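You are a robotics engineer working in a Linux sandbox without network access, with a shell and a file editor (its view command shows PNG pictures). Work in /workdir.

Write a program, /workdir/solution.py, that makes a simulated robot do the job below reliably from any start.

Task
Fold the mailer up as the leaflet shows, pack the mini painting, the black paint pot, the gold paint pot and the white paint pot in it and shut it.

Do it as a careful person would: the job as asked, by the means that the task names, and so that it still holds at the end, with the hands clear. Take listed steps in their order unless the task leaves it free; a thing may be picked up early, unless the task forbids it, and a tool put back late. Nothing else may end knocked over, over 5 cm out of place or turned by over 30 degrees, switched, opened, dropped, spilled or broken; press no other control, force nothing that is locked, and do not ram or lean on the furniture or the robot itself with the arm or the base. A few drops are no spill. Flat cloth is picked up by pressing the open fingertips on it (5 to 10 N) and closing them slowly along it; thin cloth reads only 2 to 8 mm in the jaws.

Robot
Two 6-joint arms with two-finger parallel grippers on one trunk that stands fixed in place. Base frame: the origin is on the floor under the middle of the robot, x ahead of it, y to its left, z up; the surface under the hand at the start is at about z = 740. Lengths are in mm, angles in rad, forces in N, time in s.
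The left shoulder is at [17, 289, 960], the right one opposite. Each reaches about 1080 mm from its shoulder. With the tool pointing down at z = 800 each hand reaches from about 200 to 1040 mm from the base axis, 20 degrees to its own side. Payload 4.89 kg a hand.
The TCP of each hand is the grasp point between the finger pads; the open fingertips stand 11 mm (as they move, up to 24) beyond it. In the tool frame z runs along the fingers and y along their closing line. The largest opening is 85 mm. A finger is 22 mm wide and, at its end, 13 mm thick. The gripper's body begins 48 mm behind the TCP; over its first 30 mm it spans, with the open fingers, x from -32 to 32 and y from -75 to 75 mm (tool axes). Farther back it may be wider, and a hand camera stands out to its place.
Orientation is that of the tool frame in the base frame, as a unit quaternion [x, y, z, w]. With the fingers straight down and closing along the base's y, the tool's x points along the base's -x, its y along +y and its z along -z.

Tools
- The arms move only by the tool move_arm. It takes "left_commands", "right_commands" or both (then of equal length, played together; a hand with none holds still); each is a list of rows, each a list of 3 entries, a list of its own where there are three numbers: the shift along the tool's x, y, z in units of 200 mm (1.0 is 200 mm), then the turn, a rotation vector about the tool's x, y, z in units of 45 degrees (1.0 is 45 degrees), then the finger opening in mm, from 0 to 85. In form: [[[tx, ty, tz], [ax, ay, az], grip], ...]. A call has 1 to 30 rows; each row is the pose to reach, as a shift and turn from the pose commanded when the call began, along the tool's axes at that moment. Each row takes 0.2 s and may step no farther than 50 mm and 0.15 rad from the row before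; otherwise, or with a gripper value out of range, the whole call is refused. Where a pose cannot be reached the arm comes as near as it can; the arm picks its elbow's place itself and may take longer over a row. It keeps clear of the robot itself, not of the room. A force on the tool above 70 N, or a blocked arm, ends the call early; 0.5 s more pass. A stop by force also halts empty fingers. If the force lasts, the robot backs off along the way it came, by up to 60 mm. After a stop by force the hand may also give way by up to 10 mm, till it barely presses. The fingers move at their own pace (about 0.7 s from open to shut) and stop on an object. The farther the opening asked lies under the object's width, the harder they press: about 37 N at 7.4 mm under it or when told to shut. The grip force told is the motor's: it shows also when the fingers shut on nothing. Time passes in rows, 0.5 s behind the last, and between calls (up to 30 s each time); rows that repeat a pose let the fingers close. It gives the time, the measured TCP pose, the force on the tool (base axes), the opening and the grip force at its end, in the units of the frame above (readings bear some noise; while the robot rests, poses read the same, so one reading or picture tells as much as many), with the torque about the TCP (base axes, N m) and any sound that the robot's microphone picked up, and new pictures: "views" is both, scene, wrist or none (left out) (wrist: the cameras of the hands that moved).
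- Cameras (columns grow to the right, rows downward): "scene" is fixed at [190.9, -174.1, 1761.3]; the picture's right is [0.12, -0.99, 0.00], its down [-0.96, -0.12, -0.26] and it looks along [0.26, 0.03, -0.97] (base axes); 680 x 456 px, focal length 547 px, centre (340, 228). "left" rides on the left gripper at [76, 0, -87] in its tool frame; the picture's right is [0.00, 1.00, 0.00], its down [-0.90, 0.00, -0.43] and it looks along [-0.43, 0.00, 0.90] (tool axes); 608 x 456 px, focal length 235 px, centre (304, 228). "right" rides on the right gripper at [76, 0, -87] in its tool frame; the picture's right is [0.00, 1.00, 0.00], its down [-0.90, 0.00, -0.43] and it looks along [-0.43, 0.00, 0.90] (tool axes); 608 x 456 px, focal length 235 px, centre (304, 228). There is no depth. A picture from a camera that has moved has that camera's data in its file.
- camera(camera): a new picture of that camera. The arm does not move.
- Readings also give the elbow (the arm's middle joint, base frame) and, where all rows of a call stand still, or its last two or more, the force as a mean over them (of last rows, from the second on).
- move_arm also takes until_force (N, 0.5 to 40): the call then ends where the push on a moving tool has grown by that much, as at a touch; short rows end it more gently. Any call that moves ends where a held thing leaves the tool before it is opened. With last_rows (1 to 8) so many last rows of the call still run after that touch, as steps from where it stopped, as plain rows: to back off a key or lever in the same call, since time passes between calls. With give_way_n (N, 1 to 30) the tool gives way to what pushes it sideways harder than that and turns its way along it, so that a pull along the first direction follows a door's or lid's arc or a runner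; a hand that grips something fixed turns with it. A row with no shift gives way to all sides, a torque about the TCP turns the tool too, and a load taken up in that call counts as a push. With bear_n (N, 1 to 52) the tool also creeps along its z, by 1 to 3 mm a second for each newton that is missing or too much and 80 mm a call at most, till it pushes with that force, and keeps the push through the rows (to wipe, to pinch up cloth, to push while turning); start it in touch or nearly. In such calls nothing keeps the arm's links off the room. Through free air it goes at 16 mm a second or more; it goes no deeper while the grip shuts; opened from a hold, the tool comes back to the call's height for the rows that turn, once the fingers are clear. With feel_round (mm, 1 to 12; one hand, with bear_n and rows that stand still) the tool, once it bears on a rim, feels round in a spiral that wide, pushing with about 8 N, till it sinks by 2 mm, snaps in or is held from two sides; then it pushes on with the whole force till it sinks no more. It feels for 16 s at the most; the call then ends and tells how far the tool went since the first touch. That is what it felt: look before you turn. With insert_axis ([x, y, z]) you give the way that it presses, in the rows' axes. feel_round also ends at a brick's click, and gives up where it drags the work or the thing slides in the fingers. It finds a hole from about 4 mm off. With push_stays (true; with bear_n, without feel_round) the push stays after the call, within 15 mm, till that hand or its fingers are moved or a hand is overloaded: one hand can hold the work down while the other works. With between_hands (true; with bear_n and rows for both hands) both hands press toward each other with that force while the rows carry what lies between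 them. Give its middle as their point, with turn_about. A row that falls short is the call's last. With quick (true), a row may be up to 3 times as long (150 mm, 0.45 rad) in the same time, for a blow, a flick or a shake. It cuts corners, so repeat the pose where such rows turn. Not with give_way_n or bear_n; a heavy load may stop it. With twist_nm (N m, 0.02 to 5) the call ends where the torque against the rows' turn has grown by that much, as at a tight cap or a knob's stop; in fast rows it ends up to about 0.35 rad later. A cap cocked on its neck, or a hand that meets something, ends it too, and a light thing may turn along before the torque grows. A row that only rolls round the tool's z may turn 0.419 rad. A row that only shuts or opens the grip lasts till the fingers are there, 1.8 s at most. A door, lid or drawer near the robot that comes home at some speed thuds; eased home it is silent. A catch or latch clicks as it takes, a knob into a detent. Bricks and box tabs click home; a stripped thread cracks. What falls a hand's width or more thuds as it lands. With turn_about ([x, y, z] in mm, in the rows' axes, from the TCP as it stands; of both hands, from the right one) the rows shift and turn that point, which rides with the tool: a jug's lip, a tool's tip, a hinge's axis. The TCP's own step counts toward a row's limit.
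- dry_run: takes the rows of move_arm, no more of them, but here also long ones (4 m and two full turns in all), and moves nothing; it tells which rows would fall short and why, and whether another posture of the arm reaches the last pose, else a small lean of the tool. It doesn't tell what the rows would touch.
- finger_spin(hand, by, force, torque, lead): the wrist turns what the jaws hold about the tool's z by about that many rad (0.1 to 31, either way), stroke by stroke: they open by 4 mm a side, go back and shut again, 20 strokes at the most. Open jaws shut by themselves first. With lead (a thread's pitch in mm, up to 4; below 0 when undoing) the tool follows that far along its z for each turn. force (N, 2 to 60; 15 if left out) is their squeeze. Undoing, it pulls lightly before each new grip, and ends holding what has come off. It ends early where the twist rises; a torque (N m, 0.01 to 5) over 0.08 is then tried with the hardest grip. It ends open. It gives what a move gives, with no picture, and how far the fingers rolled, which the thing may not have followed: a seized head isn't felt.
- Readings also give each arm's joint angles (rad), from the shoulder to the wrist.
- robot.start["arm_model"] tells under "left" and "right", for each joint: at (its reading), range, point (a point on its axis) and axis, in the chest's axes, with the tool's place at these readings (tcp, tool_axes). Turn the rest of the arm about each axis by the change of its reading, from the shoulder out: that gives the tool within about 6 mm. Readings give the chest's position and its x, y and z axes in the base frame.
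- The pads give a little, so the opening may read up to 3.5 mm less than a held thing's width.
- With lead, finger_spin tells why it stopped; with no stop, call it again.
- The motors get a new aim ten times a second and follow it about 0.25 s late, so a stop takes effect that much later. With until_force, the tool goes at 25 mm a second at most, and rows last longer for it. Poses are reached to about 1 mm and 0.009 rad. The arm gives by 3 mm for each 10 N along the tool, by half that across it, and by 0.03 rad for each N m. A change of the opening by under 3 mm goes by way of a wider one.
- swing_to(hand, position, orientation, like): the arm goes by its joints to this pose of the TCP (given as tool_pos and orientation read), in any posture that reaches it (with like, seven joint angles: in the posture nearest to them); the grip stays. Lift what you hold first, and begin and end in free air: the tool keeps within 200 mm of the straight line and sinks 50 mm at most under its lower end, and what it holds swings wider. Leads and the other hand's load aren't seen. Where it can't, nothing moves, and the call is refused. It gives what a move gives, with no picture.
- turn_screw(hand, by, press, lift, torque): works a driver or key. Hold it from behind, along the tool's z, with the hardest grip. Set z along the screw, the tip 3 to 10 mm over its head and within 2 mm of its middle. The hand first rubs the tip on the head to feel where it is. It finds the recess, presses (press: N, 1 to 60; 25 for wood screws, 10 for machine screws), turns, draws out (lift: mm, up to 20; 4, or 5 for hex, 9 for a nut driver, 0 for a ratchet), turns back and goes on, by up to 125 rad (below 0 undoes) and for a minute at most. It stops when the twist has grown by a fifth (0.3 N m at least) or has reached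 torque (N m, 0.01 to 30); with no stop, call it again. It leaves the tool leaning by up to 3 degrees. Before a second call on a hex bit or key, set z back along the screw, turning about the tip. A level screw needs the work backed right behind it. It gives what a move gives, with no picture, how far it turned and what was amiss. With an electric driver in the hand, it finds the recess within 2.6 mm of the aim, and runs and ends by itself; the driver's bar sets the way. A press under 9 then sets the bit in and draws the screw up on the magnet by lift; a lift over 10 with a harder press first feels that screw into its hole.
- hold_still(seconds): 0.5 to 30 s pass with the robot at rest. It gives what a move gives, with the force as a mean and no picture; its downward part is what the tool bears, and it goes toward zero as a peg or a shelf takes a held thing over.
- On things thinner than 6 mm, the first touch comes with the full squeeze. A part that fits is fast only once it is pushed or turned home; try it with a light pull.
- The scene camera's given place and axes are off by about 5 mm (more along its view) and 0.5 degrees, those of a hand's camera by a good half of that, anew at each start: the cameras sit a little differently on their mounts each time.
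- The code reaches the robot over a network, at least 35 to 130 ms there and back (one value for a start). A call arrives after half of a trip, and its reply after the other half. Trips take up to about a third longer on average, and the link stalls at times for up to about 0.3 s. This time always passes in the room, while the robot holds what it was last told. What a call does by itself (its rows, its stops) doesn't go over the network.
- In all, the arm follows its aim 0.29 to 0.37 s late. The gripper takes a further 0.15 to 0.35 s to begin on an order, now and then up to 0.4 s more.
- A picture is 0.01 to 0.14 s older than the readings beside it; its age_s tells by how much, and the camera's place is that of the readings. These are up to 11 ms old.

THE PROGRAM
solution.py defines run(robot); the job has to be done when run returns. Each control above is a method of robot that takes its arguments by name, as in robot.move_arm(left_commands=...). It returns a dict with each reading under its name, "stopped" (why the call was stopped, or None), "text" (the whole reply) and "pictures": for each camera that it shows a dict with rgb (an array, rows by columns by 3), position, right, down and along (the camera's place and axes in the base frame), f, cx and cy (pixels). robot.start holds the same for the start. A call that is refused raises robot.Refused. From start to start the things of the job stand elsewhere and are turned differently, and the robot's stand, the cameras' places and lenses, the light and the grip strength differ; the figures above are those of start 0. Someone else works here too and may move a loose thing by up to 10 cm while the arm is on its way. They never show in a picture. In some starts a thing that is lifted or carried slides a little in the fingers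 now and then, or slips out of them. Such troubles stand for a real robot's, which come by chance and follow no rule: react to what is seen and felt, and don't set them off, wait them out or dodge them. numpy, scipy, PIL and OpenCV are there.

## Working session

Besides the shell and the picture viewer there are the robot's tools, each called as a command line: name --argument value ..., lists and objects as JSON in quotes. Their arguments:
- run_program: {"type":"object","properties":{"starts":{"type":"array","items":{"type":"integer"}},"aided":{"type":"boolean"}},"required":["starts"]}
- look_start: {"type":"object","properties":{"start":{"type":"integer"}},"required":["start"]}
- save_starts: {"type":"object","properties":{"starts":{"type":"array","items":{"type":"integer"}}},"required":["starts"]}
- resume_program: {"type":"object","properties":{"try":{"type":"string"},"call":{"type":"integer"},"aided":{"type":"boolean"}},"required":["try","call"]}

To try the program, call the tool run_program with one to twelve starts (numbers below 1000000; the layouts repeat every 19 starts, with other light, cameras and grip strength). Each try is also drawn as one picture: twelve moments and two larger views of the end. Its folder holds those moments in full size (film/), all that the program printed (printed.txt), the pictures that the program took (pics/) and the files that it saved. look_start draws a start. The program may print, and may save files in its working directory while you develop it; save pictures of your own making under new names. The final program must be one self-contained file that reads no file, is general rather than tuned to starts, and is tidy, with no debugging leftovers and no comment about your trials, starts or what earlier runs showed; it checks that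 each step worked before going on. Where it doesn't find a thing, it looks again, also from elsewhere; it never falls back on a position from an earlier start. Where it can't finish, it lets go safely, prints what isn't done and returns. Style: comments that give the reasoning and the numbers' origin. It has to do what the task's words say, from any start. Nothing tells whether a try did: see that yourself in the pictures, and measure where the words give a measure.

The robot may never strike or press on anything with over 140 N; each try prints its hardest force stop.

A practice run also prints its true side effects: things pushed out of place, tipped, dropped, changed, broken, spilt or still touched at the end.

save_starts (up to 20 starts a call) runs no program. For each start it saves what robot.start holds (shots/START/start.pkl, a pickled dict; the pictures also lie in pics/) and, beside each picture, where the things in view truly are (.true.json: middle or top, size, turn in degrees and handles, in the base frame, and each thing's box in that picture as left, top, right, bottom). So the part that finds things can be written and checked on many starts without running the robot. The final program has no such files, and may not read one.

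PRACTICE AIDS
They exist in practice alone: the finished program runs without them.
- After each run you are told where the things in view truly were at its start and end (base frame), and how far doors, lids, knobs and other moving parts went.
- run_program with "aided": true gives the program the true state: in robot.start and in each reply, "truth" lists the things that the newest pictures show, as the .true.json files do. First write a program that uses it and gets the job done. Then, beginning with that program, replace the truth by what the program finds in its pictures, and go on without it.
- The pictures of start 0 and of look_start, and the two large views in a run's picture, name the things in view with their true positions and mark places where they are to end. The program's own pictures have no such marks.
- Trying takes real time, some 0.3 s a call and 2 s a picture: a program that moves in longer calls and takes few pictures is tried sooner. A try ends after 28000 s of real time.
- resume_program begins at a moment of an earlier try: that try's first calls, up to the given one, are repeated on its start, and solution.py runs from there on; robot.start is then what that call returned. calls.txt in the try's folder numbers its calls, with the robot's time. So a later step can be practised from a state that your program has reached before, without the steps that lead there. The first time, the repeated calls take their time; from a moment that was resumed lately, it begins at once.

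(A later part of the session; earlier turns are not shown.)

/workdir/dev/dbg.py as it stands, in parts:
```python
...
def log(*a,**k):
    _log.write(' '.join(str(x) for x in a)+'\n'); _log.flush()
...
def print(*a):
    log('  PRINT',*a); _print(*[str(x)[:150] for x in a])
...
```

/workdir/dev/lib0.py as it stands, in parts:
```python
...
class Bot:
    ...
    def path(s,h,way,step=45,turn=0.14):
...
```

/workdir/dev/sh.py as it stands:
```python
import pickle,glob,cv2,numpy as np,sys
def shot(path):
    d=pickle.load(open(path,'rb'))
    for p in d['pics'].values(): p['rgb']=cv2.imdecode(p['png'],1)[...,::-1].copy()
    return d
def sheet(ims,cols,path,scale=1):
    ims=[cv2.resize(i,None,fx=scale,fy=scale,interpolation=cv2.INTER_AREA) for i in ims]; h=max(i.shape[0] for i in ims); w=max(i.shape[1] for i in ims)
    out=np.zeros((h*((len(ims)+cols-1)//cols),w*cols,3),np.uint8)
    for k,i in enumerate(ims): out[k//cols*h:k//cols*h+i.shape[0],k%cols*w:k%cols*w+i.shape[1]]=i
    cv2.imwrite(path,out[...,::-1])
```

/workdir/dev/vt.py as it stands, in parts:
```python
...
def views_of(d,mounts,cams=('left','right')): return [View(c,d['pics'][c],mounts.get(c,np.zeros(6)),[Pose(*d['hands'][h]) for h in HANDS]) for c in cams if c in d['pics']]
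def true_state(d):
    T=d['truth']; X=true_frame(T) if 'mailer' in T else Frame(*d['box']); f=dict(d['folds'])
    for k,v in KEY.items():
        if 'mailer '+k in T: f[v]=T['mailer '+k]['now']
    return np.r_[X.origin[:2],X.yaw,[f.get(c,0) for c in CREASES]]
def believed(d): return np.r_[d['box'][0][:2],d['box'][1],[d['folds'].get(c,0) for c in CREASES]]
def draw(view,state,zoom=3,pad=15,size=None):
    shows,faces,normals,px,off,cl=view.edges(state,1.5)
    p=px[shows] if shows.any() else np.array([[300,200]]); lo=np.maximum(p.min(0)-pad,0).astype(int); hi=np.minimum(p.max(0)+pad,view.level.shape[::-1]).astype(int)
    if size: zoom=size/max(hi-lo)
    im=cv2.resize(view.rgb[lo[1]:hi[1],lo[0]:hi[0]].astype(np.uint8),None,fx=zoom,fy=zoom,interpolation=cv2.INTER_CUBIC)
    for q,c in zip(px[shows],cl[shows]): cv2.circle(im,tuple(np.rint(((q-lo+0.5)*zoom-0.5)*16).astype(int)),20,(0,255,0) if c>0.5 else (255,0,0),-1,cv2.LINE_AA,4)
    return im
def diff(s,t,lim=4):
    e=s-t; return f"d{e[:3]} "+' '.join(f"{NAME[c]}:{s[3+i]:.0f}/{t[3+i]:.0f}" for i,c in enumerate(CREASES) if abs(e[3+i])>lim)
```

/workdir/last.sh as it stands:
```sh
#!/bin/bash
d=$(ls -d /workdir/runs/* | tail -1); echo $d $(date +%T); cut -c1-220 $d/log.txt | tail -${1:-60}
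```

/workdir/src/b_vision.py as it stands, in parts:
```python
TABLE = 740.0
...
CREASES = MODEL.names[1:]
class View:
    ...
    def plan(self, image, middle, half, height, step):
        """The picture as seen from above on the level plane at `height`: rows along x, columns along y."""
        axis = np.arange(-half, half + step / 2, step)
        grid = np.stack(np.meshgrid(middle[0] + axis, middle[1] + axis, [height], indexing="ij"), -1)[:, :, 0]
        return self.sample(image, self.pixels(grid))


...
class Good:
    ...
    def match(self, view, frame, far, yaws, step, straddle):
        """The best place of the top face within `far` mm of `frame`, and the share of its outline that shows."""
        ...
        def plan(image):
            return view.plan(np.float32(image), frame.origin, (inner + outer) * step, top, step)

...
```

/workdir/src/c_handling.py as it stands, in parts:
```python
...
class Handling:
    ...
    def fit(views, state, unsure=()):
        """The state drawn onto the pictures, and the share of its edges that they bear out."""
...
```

run_program --starts '[63]' --aided true

```text
start 63: the program ran to its end; ended at 9 s after 218 calls; force stops 0; side effects: none; picture: runs/044_start63/film.png
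truly, at the start (base frame, mm): mailer middle [423.0, 220.0, 741.0], turned -60.0 degrees; mini painting middle [389.0, -158.0, 754.0], turned -162.0 degrees; mailer inside top [426.0, 222.0, 743.0], turned -60.0 degrees; black paint pot middle [468.0, -77.0, 758.0], turned -174.0 degrees; gold paint pot middle [486.0, -153.0, 758.0], turned -165.0 degrees; white paint pot middle [504.0, -229.0, 758.0], turned -156.0 degrees; mailer tuck flap middle [622.0, 335.0, 741.0], turned to -0.0 degrees (shut 90.0, open 0.0); mailer lid middle [558.0, 299.0, 741.0], turned to -0.0 degrees (shut 90.0, open 0.0); mailer leaflet middle [753.0, -77.0, 873.0], turned -84.0 degrees; mailer left lid wing middle [509.0, 385.0, 741.0], turned to 0.0 degrees (shut 90.0, open 0.0); mailer right lid wing middle [608.0, 213.0, 741.0], turned to 0.0 degrees (shut 90.0, open 0.0); mailer back wall middle [491.0, 260.0, 741.0], turned to -0.0 degrees (shut 90.0, open 0.0); mailer left back ear middle [435.0, 354.0, 741.0], turned to 0.0 degrees (shut 90.0, open 0.0); mailer right back ear middle [545.0, 164.0, 741.0], turned to 0.0 degrees (shut 90.0, open 0.0); small goods board middle [438.0, -167.0, 743.0], turned -166.0 degrees; mailer left outer wall middle [363.0, 323.0, 741.0], turned to -0.0 degrees (shut 90.0, open 0.0)
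truly, at the end (base frame, mm): mailer middle [423.0, 220.0, 741.0], turned -60.0 degrees; mini painting middle [389.0, -158.0, 754.0], turned -162.0 degrees; mailer inside top [426.0, 222.0, 743.0], turned -60.0 degrees; black paint pot middle [468.0, -77.0, 758.0], turned -174.0 degrees; gold paint pot middle [486.0, -153.0, 758.0], turned -165.0 degrees; white paint pot middle [504.0, -229.0, 758.0], turned -156.0 degrees; mailer tuck flap middle [622.0, 335.0, 741.0], turned to -0.0 degrees (shut 90.0, open 0.0); mailer lid middle [558.0, 299.0, 741.0], turned to -0.0 degrees (shut 90.0, open 0.0); mailer leaflet middle [753.0, -77.0, 873.0], turned -84.0 degrees; mailer left lid wing middle [509.0, 385.0, 741.0], turned to 0.0 degrees (shut 90.0, open 0.0); mailer right lid wing middle [608.0, 213.0, 741.0], turned to 0.0 degrees (shut 90.0, open 0.0); mailer back wall middle [491.0, 260.0, 741.0], turned to -0.0 degrees (shut 90.0, open 0.0); mailer left back ear middle [435.0, 354.0, 741.0], turned to 0.0 degrees (shut 90.0, open 0.0); mailer right back ear middle [545.0, 164.0, 741.0], turned to 0.0 degrees (shut 90.0, open 0.0); small goods board middle [438.0, -167.0, 743.0], turned -166.0 degrees; mailer left outer wall middle [363.0, 323.0, 741.0], turned to -0.0 degrees (shut 90.0, open 0.0)
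truly, parts that move: mailer tuck flap turns from 90 (shut) to 0 (open) degrees: -0 at the start, -0 to -0 on the way, -0 at the end; mailer lid turns from 90 (shut) to 0 (open) degrees: -0 at the start, -0 to -0 on the way, -0 at the end; mailer left lid wing turns from 90 (shut) to 0 (open) degrees: 0 at the start, 0 to 0 on the way, 0 at the end; mailer right lid wing turns from 90 (shut) to 0 (open) degrees: 0 at the start, 0 to 0 on the way, 0 at the end; mailer back wall turns from 90 (shut) to 0 (open) degrees: -0 at the start, -0 to -0 on the way, -0 at the end; mailer left back ear turns from 90 (shut) to 0 (open) degrees: 0 at the start, 0 to 0 on the way, 0 at the end; mailer right back ear turns from 90 (shut) to 0 (open) degrees: 0 at the start, 0 to 0 on the way, 0 at the end; mailer left outer wall turns from 90 (shut) to 0 (open) degrees: -0 at the start, -0 to -0 on the way, -0 at the end
```

```bash
cd /workdir && ./last.sh 60
```

```text
/workdir/runs/044_start63 14:56:17
every row is in reach
(550, 280) -143 -15 21 180 -55 10 -3 left hand would fall short: row 2 (row 2: the arm would meet the other arm; short by 7.0 mm and 0.0 
(550, 280) -143 -15 26 180 -55 10 12 left hand would fall short: row 2 (row 2: the arm would meet the other arm; short by 6.0 mm and 0.0 
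(550, 280) -143 -30 21 180 -55 10 9 left hand would fall short: row 2 (row 2: the arm would meet the other arm; short by 4.0 mm and 0.0 
(550, 280) -143 -30 24 190 -55 10 36 left hand would fall short: row 2 (row 2: the arm would meet the other arm; short by 6.0 mm and 0.0 
(550, 280) -143 -15 21 180 -45 10 3 left hand would fall short: row 2 (row 2: the arm would meet the other arm; short by 7.0 mm and 0.0 
(550, 280) -143 -15 21 180 -55 15 12 left hand would fall short: row 2 (row 2: the arm would meet the other arm; short by 7.0 mm and 0.0 
(620, 280) -143 -15 21 180 -55 10 -3 left hand would fall short: row 2 (row 2: the arm would meet the other arm; short by 4.0 mm and 0.0 
(620, 280) -143 -15 26 180 -55 10 15 left hand would fall short: row 2 (row 2: the arm would meet the other arm; short by 7.0 mm and 0.0 
(620, 280) -143 -30 21 180 -55 10 12 left hand would fall short: row 2 (row 2: the arm would meet the other arm; short by 4.0 mm and 0.0 
(620, 280) -143 -30 24 190 -55 10 39 left hand would fall short: row 2 (row 2: the arm would meet the other arm; short by 6.0 mm and 0.0 
(620, 280) -143 -15 21 180 -45 10 3 left hand would fall short: row 2 (row 2: the arm would meet the other arm; short by 4.0 mm and 0.0 
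(620, 280) -143 -15 21 180 -55 15 15 left hand would fall short: row 2 (row 2: the arm would meet the other arm; short by 6.0 mm and 0.0 
(766, 130) -143 -15 21 180 -55 10 39 left hand would fall short: row 2 (row 2: the arm would meet the other arm; short by 6.0 mm and 0.0 
(766, 130) -143 -15 26 180 -55 10 None every row is in reach
(766, 130) -143 -30 21 180 -55 10 None every row is in reach
(766, 130) -143 -30 24 190 -55 10 None every row is in reach
(766, 130) -143 -15 21 180 -45 10 None every row is in reach
(766, 130) -143 -15 21 180 -55 15 None every row is in reach
```

```bash
cd /workdir && cat > tmp/t4.py <<'E'
import sys,re; sys.path.insert(0,'/workdir/dev')
from vt import *
ims=[]
for n,uns in ((44,[('wing',1)]),(48,['lid'])):
    d=shot(f'/workdir/runs/041_start72/shot{n:03d}.pkl'); V=views_of(d,d['mounts']); t=true_state(d); b=believed(d)
    s,sh=Handling.fit(V,b,uns); print(n,diff(b,t),'->',diff(s,t),sh); s2,sh2=Handling.fit(V,t); print('  from truth',diff(s2,t),sh2)
    for v in V: ims.append(draw(v,s2,size=560))
sheet(ims,2,'/workdir/tmp/a.png')
E
python3 tmp/t4.py
```

```text
44 d[-1.2  0.1  0.1] rt:92/87 lt:93/88 -> d[-1.6 -0.  -0.1] B:89/83 T:25/41 rt:94/87 rw:52/93 lt:94/88 0.820342938721334
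  from truth d[-1.6  0.1 -0.2]  0.6844297710217928
48 d[-1.3 -1.5 -0.3] Lid:90/78 rt:93/87 lt:93/88 -> d[-1.4 -0.1 -0.2] Lid:86/78 0.9216715931380767
  from truth d[-1.4 -0.2 -0.2] T:95/89 0.9603556949471047
```

View /workdir/tmp/a.png

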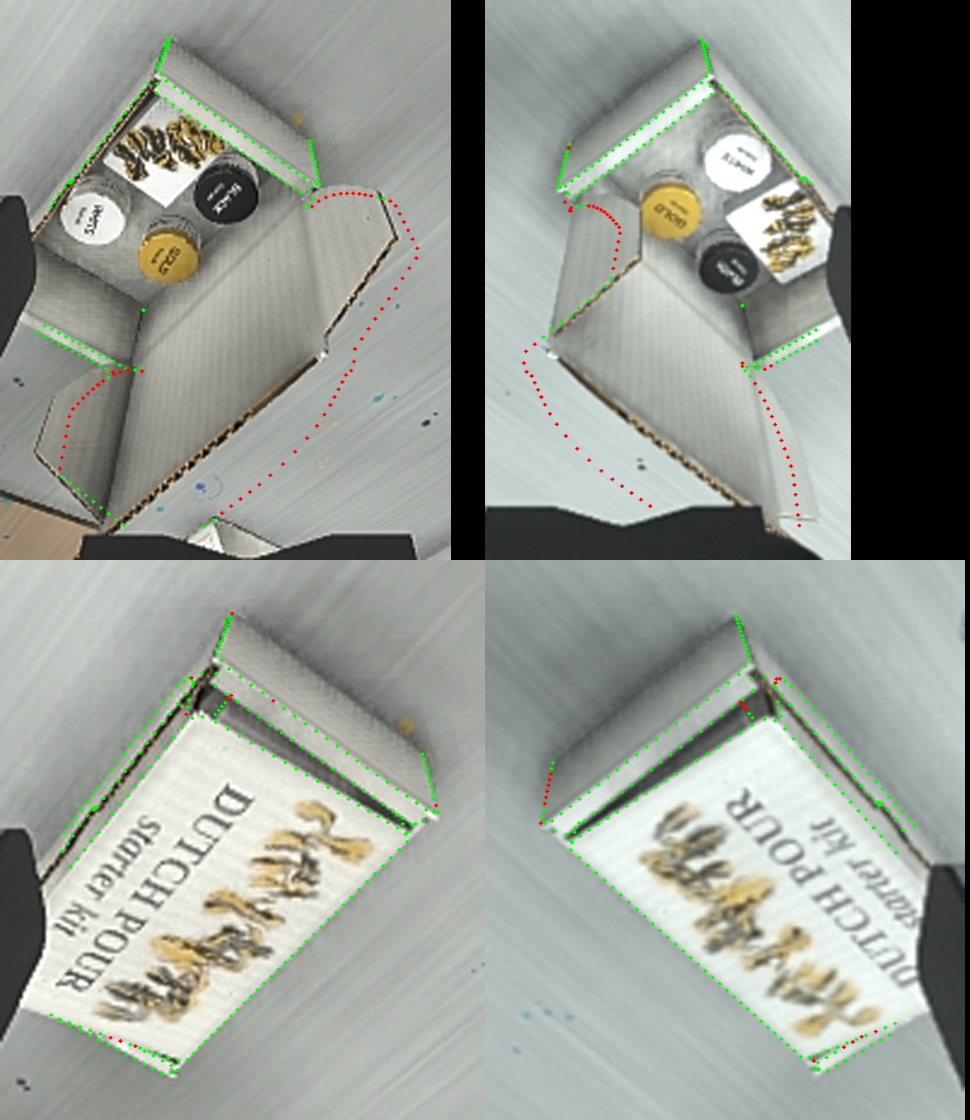

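```bash
cd /workdir && cat > tmp/t5.py <<'E'
import sys,re; sys.path.insert(0,'/workdir/dev')
from vt import *
from collections import defaultdict
R=defaultdict(lambda:defaultdict(list))
for run in sorted(glob.glob('/workdir/runs/04[01]_*')+glob.glob('/workdir/runs/03[6-9]_*')):
    if not glob.glob(run+'/shot*.pkl'): continue
    L=open(run+'/log.txt').read().splitlines(); last=''; cnt=defaultdict(int); cur={}
    for l in L:
        m=re.match(r'\d+s #\d+ (\w+):',l)
        if m and m.group(1) in ('raise_front','carry','raise_flap','raise_back','tuck_ear','lift_side','roll_in','seat_tabs','put_in','fold_wing','shut','press_home'):
            if m.group(1)!=last or seen: cnt[m.group(1)]+=1
            last=m.group(1); seen=False
        for k,v in re.findall(r' (\w+)=(-?\d+)',l): cur[k]=int(v)
        if l.startswith('  SEE') and 'look' in l and last:
            if not seen:
                for k,v in cur.items(): R[last,cnt[last]][k].append(v)
            seen=True
for k,d in R.items():
    n=max(len(v) for v in d.values())
    print(k,n,' '.join(f"{a}:{min(v)}..{int(np.median(v))}..{max(v)}" for a,v in d.items() if max(map(abs,v))>2))
E
python3 tmp/t5.py; ls runs | tr '\n' ' '; for d in runs/03* runs/040*; do echo -n "$d:$(ls $d/shot*.pkl 2>/dev/null | wc -l) "; done
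```

```text
('raise_front', 1) 9 F:82..85..88 lfe:-16..-8..0 rfe:-16..-8..0
('raise_flap', 1) 8 F:82..84..88 lfe:-16..-7..0 rfe:-16..-7..0 T:47..48..50
('raise_back', 1) 8 F:82..84..88 lfe:-16..-7..0 rfe:-16..-7..0 T:47..48..50 Lid:1..3..8 B:73..88..89 lbe:-14..-13..-2 rbe:-13..-12..-2
('carry', 1) 9 F:82..85..88 lfe:-16..-8..0 rfe:-16..-8..0 T:48..48..48 Lid:3..3..3 B:84..84..84 lbe:-13..-13..-13 rbe:-12..-12..-12
('tuck_ear', 1) 8 F:83..85..88 lfe:-16..-7..0 rfe:96..100..102 T:47..48..50 Lid:1..3..8 B:78..80..80 lbe:-14..-13..-12 rbe:93..97..100
('tuck_ear', 2) 8 F:83..84..88 lfe:98..99..102 rfe:96..100..102 T:47..48..50 Lid:1..3..8 B:79..80..83 lbe:97..97..98 rbe:93..97..100
('lift_side', 1) 8 F:82..84..88 lfe:98..99..102 rfe:96..100..102 T:46..48..49 Lid:1..3..8 B:86..86..87 lbe:97..97..98 rbe:93..97..100 lo:84..84..85
('roll_in', 1) 8 F:88..89..89 lfe:89..89..91 rfe:96..100..102 T:46..48..49 Lid:1..3..8 B:84..85..86 lbe:89..90..90 rbe:93..97..100 lo:89..89..91 lt:70..79..81 li:100..101..110
('lift_side', 2) 8 F:88..89..89 lfe:89..89..91 rfe:96..100..102 T:46..48..49 Lid:1..3..8 B:84..85..86 lbe:89..90..90 rbe:93..97..100 ro:83..84..89 lo:89..89..91 lt:70..80..81 li:100..100..110
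('seat_tabs', 1) 8 F:88..89..89 lfe:89..89..91 rfe:89..90..90 T:47..48..71 Lid:1..3..6 B:84..85..86 lbe:89..90..90 rbe:89..90..91 ro:89..89..91 lo:89..89..91 lt:80..85..88 li:91..94..98 rt:80..84..87 ri:92..95..99
('put_in', 1) 8 F:88..89..89 lfe:89..89..91 rfe:89..90..90 T:47..48..71 Lid:1..3..6 B:82..83..85 lbe:89..90..90 rbe:89..90..91 ro:89..89..91 lo:89..89..91 lt:81..85..88 li:91..94..98 rt:80..84..87 ri:92..95..99
('fold_wing', 1) 2 F:89..90..91 lfe:90..90..91 rfe:89..89..90 T:41..41..41 Lid:-3..-2..-1 B:89..90..91 lbe:89..89..90 rbe:90..90..90 ro:89..89..89 lo:89..89..90 lt:82..85..88 li:91..94..98 rt:87..87..87 ri:92..92..93 rw:88..90..93
('fold_wing', 2) 2 F:89..90..91 lfe:90..90..91 rfe:89..89..90 T:41..41..41 Lid:-3..-1..0 B:89..90..91 lbe:89..89..90 rbe:90..90..90 ro:89..89..89 lo:89..89..90 lt:82..85..88 li:91..94..98 rt:87..87..87 ri:92..92..93 rw:88..90..93 lw:88..90..92
('shut', 1) 2 F:89..90..91 lfe:90..90..91 rfe:89..89..90 T:100..135..171 Lid:18..48..78 B:83..87..91 lbe:89..89..90 rbe:90..90..90 ro:89..89..90 lo:89..89..90 lt:82..85..88 li:91..94..98 rt:87..87..87 ri:92..92..93 rw:88..90..93 lw:88..90..92
('carry', 2) 7 F:83..86..88 lfe:-16..-8..0 rfe:-16..-8..0 T:47..48..50 B:82..84..85 Lid:1..3..8 lbe:-14..-13..-12 rbe:-13..-12..-12
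('raise_back', 2) 1 F:88..88..88 lfe:-16..-16..-16 rfe:-16..-16..-16 T:50..50..50 Lid:6..6..6 B:89..89..89 lbe:-13..-13..-13 rbe:-13..-13..-13
('put_in', 2) 1 F:89..89..89 lfe:90..90..90 rfe:90..90..90 T:49..49..49 lt:88..88..88 B:83..83..83 lbe:90..90..90 rbe:90..90..90 ro:89..89..89 lo:90..90..90 li:91..91..91 rt:87..87..87 ri:93..93..93
('put_in', 3) 1 F:89..89..89 lfe:90..90..90 rfe:90..90..90 T:49..49..49 lt:88..88..88 B:83..83..83 lbe:90..90..90 rbe:90..90..90 ro:89..89..89 lo:90..90..90 li:91..91..91 rt:87..87..87 ri:93..93..93
('put_in', 4) 1 F:89..89..89 lfe:90..90..90 rfe:90..90..90 T:49..49..49 lt:88..88..88 B:83..83..83 lbe:90..90..90 rbe:90..90..90 ro:89..89..89 lo:90..90..90 li:91..91..91 rt:87..87..87 ri:93..93..93
('press_home', 1) 1 F:91..91..91 lfe:90..90..90 rfe:90..90..90 T:100..100..100 lt:88..88..88 Lid:78..78..78 B:91..91..91 lbe:90..90..90 rbe:90..90..90 lw:92..92..92 ro:90..90..90 lo:90..90..90 li:91..91..91 rt:87..87..87 ri:93..93..93 rw:93..93..93
('press_home', 2) 1 F:91..91..91 lfe:90..90..90 rfe:90..90..90 T:100..100..100 lt:88..88..88 Lid:78..78..78 B:91..91..91 lbe:90..90..90 rbe:90..90..90 lw:92..92..92 ro:90..90..90 lo:90..90..90 li:91..91..91 rt:87..87..87 ri:93..93..93 rw:93..93..93
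('press_home', 3) 1 F:91..91..91 lfe:90..90..90 rfe:90..90..90 T:100..100..100 lt:88..88..88 Lid:78..78..78 B:91..91..91 lbe:90..90..90 rbe:90..90..90 lw:92..92..92 ro:90..90..90 lo:90..90..90 li:91..91..91 rt:87..87..87 ri:93..93..93 rw:93..93..93
002_start13 003_start13 004_start13 005_start13 006_start13 007_start13 008_start13 009_start15 010_start15 011_start15 012_start15 013_start15 014_start15 015_start13 016_start13 016_start15 016_start2 017_start13 017_start8 018_start13 018_start32 018_start51 019_start13 019_start8 020_start13 021_start13 022_start13 023_start13 024_start13 025_start13 026_start13 027_start13 028_start13 029_start13 030_start13 031_start13 031_start32 031_start51 032_start13 032_start32 032_start51 033_start32 034_start32 035_start32 036_start32 037_start32 038_start32 039_start32 040_start38 040_start42 040_start43 040_start44 040_start46 040_start49 040_start53 040_start54 041_start57 041_start58 041_start61 041_start62 041_start63 041_start65 041_start68 041_start72 042_start57 042_start63 043_start57 044_start63 runs/030_start13:0 runs/031_start13:0 runs/031_start32:0 runs/031_start51:0 runs/032_start13:0 runs/032_start32:0 runs/032_start51:0 runs/033_start32:0 runs/034_start32:0 runs/035_start32:0 runs/036_start32:0 runs/037_start32:0 runs/038_start32:0 runs/039_start32:0 runs/040_start38:4 runs/040_start42:2 runs/040_start43:2 runs/040_start44:4 runs/040_start46:2 runs/040_start49:7 runs/040_start53:52 runs/040_start54:2 
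```

```bash
cd /workdir && grep -E "lift_side|roll_in|seat_tabs|SEE|square" runs/041_start58/log.txt | sed -n 17,75p | cut -c1-170; echo; grep -A26 -m1 "shut:" runs/040_start53/log.txt | cut -c1-170
```

```text
321s #133 square_back:962  | l[-190  110  110] g0.0
322s #134 square_back:963  | l[-108  111  111] g0.0
324s #135 square_back:964 B=92 | l[-108   58  110] g0.0
326s #136 square_back:965 B=86 | l[-189   86  110] g0.0
328s #137 lift_side:978  | l[-230  -20    8] g0.0
330s #138 lift_side:979 F=83 ro=3 mail@[500 335 756]-90t7 | r[ 57 -53  37] g2.4
331s #139 lift_side:980  | l[-201  -20    9] g0.0
333s #140 lift_side:982 F=87 lo=12 lt=6 li=6 ro=1 mail@[501 335 742]-90t0 | l[-199  -20   15] g0.0 | r[ 54 -53  25] g3.3
336s #141 lift_side:983 lo=84 | l[-104  -20  100] g0.0
338s #142 lift_side:984 lt=1 li=1 | l[-217  -19   82] g0.0
  SEE 19 look:683<repeat True [0.91] lo~40 err[0.8 0.6] 0.4 
344s #146 roll_in:991 F=89 B=85 | r[ 55 -52  24] g2.9 F[0 0 2]
347s #147 roll_in:996  | l[-240  -13   50] g43.4
350s #148 roll_in:997 lo=87 lt=5 li=4 | l[-122  -15  101] g43.4
352s #149 roll_in:998 lo=91 lt=80 li=12 | l[-73 -13  59] g43.4 F[-1  0  2]
355s #150 roll_in:999 lfe=96 lbe=94 lt=94 li=47 | l[-73  -3  19] g43.8 F[1 1 2]
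356s #151 roll_in:1001 lfe=89 lbe=90 lo=89 lt=96 li=56 | l[-77  -2  16] g31.8
358s #152 roll_in:1001 lt=91 li=72 mail@[501 337 742]-89t0 | l[-82  -3  16] g22.3 F[ 3 -1  0]
360s #153 roll_in:1001 lt=74 li=98 | l[-86  -3  15] g15.2 F[ 4 -2  6]
362s #154 roll_in:1001 li=105 | l[-88  -3  15] g9.2 F[ 5 -3 10]
364s #155 roll_in:1002 lt=76 | l[-88  -3  15] g9.2 F[ 2 -2  8]
  SEE 20 look:683<steady True [0.83]  err[0.6 0.3] -0.2 lt:89/78 li:90/103 
374s #161 lift_side:978 lt=78 | r[230 -20  10] g0.0
375s #162 lift_side:979 mail@[501 338 752]-90t7 | l[-89  -3  15] g9.2 F[0 0 4]
377s #163 lift_side:980  | r[200 -20  10] g0.0
378s #164 lift_side:982 lo=90 li=101 ro=12 rt=6 ri=5 mail@[502 337 743]-89t1 | l[-88  -3  14] g9.5 F[ 0 -1  7] | r[198 -20  16] g0.0
381s #165 lift_side:983 ro=85 | r[103 -20 100] g0.0
383s #166 lift_side:984 rt=1 ri=1 mail@[502 337 741]-89t0 | r[214 -20  82] g0.0
  SEE 21 look:683<repeat True [0.86] ro~42 err[0.5 0.2] 0.0 li:90/101 
392s #170 roll_in:996  | r[239 -13  49] g43.2
394s #171 roll_in:997 rt=6 ri=5 | r[122 -14 101] g42.9
397s #172 roll_in:998 ro=91 rt=80 ri=11 | r[ 73 -14  59] g43.1 F[1 0 2]
399s #173 roll_in:999 rfe=96 rbe=95 rt=96 ri=43 | r[72 -4 20] g43.1 F[-1  0  2]
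401s #174 roll_in:1001 rfe=89 rbe=90 ro=89 ri=54 | r[77 -3 17] g32.8
403s #175 roll_in:1001 rt=80 ri=83 | r[82 -3 16] g23.1
406s #177 roll_in:1001 rt=78 ri=101 | r[86 -2 14] g13.6
408s #178 roll_in:1001 rt=81 | r[89 -3 12] g10.3 F[-3  0  0]
410s #179 roll_in:1002  | r[87 -3 12] g9.1
  SEE 22 glance<seat_tabs True [0.88]  err[ 0.5 -0.8] 0.0 rt:90/81 li:90/99 
421s #188 seat_tabs:1015 lt=86 li=93 rt=83 ri=96 | l[-87   7  59] g0.0 F[ 0 -3 13] | r[85  7 59] g0.0 F[ 0 -1 13]
422s #189 seat_tabs:1016  | l[-87   7  93] g0.0 | r[86  7 89] g0.0
  SEE 23 look:683<repeat True [0.93] ro~89 lo~89 err[0.  0.8] 0.2 
  SEE 26 put_in:1154<pack True [0.91]  err[-0.  1.] 0.2 
  SEE 27 look_in:1109<pack True [0.88]  err[0.8 1.1] 0.3 
  SEE 28 look_in:1109<pack True [0.88]  err[0.8 1.1] 0.3 
  SEE 29 look:683<repeat True [0.94]  err[0.1 0.7] 0.2 
  SEE 30 look_in:1109<pack True [0.87]  err[0.8 1. ] 0.3 
  SEE 31 look_in:1109<pack True [0.9]  err[1.  1.2] 0.3 
  SEE 32 look_in:1109<hunt True [0.88]  err[0.8 0.9] 0.3 
  SEE 33 look_in:1109<hunt True [0.9]  err[1. 1.] 0.3 
  SEE 37 look:683<repeat True [0.94]  err[0.3 0.4] 0.3 
  SEE 40 look_in:1109<hunt True [0.89]  err[1.  0.8] 0.3 
  SEE 41 look_in:1109<hunt True [0.9]  err[0.9 0.9] 0.3 
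  SEE 45 look:683<repeat True [0.94]  err[0.2 0.7] 0.3 

586s #373 shut:720  | r[ 93 -13  78] g49.7
588s #374 press:292  | r[ 94 -12  56] g49.7
589s #375 press:299  | r[ 93 -11  55] g51.9 F[ 5 -3 17]
591s #376 press:299  | r[ 93 -11  55] g52.8 F[ 7 -2 25]
593s #377 shut:722  | l[-10  28 156] g85.1
596s #378 shut:723 B=91 Lid=49 | l[-11 -53 128] g85.1 F[0 1 2]
598s #379 shut:724  | l[-11 -39 120] g56.3 F[-1  1  2]
599s #380 shut:726  | l[-10 -38 114] g56.8 F[1 2 1]
600s #381 shut:726 T=52 | l[-11 -36 108] g56.3
602s #382 shut:726 T=66 | l[-10 -32 102] g56.3
603s #383 shut:726 T=80 | l[-10 -26  96] g56.6 F[ 0 -2  2]
604s #384 shut:726 T=97 | l[-11 -18  90] g56.6 F[ 1 -2  2]
605s #385 shut:726 T=106 | l[-11 -13  87] g57.4 F[ 0 -2  2]
607s #386 shut:726 T=114 blac@[22 25 15]-92t0 whit@[ 15 -20  15]-75t0 | l[-11  -8  84] g57.7 F[ 1 -2  4]
608s #387 shut:728 Lid=52 | l[-11 -10  80] g57.7 F[ 1 -1  3]
609s #388 shut:728 Lid=56 T=111 | l[-11 -12  76] g58.5 F[2 4 4]
610s #389 shut:728 Lid=60 T=109 | l[-11 -15  73] g58.5 F[1 3 4]
612s #390 shut:729 Lid=68 T=63 mail@[513 303 741]-88t0 gold@[-43 -20  15]-83t0 | l[-11 -31  74] g85.3 F[1 3 3]
614s #391 shut:730 Lid=79 | l[-11 -31  69] g86.2 F[-3  4 10]
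   STOP 392 stopped in row 5 (left hand): the held thing left the tool; the commanded pose is now the measured one
616s #393 shut:731 B=89 Lid=47 T=138 | l[-11  -3  94] g32.4 F[-3 -1 30]
617s #394 shut:732 Lid=72 T=114 | l[-11 -21  74] g41.6 F[-3 -1 20]
619s #395 shut:733 Lid=84 T=110 | l[-11 -22  70] g33.9 F[ 0 -5 12]
626s #397 shut:735 Lid=76 T=117 mail@[515 303 742]-88t0 mini@[-48  27  12]2t0 blac@[22 27 15]-92t0 gold@[-43 -18  15]-83t0 whit@[ 15 -18  15]-75t0 | l[-11 -22  82] g22.1 
627s #398 shut:736 mail@[515 303 743]-88t2 mini@[-48  28  12]2t2 blac@[22 28 16]-92t2 gold@[-43 -18  17]-83t2 whit@[ 15 -17  17]-75t2 | r[ 94  -9 116] g50.3
630s #399 look:274 B=83 Lid=18 T=171 mail@[443 405 812]-50t2 mini@[-159  -76   81]40t2 blac@[-106  -29   85]-53t2 gold@[-126 -108   86]-45t2 whit@[-81 -70  87]-37t2 | l[-
  SEE 51 look:275<shut moved 125 
```

```bash
cd /workdir && cat > tmp/t6.py <<'E'
import sys,re; sys.path.insert(0,'/workdir/dev')
from vt import *
d=shot('/workdir/runs/041_start62/shot001.pkl'); V=views_of(d,{},('left','right','scene')); t=true_state(d); print(t[:3])
ims=[np.ascontiguousarray(v.plan(v.rgb,(t[0]-420+200,50),400,TABLE,2.0).astype(np.uint8)[::-1,::-1]) for v in V]
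for im in ims:
    for x in (454,482): cv2.line(im,(0,int(400-(x-(t[0]-220-400))/2)),(15,int(400-(x-(t[0]-220-400))/2)),(255,0,0),1)
sheet(ims+[v.rgb.astype(np.uint8)[:,:,:] for v in V],3,'/workdir/tmp/a.png',0.8)
d=shot('/workdir/runs/041_start72/shot044.pkl'); V=views_of(d,d['mounts']); t=true_state(d); b=believed(d)
for back,lid in ((90,-2),(88,0),(92,-4),(87,3)):
    b[3+CREASES.index('back')]=back; b[3+CREASES.index('lid')]=lid
    for uns in ([('wing',1)],['lid',('wing',1)]):
        s,sh=Handling.fit(V,b,uns); print(back,lid,uns,[round(s[3+CREASES.index(c)]) for c in ('back','lid','flap',('wing',1))],sh)
E
python3 tmp/t6.py
```

```text
[538.  280.  -93.7]
90 -2 [('wing', 1)] [92, -5, 43, 94] 0.944754098207896
90 -2 ['lid', ('wing', 1)] [92, -5, 43, 92] 0.9447214063493957
88 0 [('wing', 1)] [91, -3, 42, 92] 0.9480736437182741
88 0 ['lid', ('wing', 1)] [91, -3, 42, 92] 0.9479817811607709
92 -4 [('wing', 1)] [92, -4, 42, 94] 0.9457018702163309
92 -4 ['lid', ('wing', 1)] [92, -4, 42, 94] 0.9457014829374207
87 3 [('wing', 1)] [90, 0, 41, 92] 0.94756359739352
87 3 ['lid', ('wing', 1)] [90, -1, 39, 92] 0.9498591544059327
```

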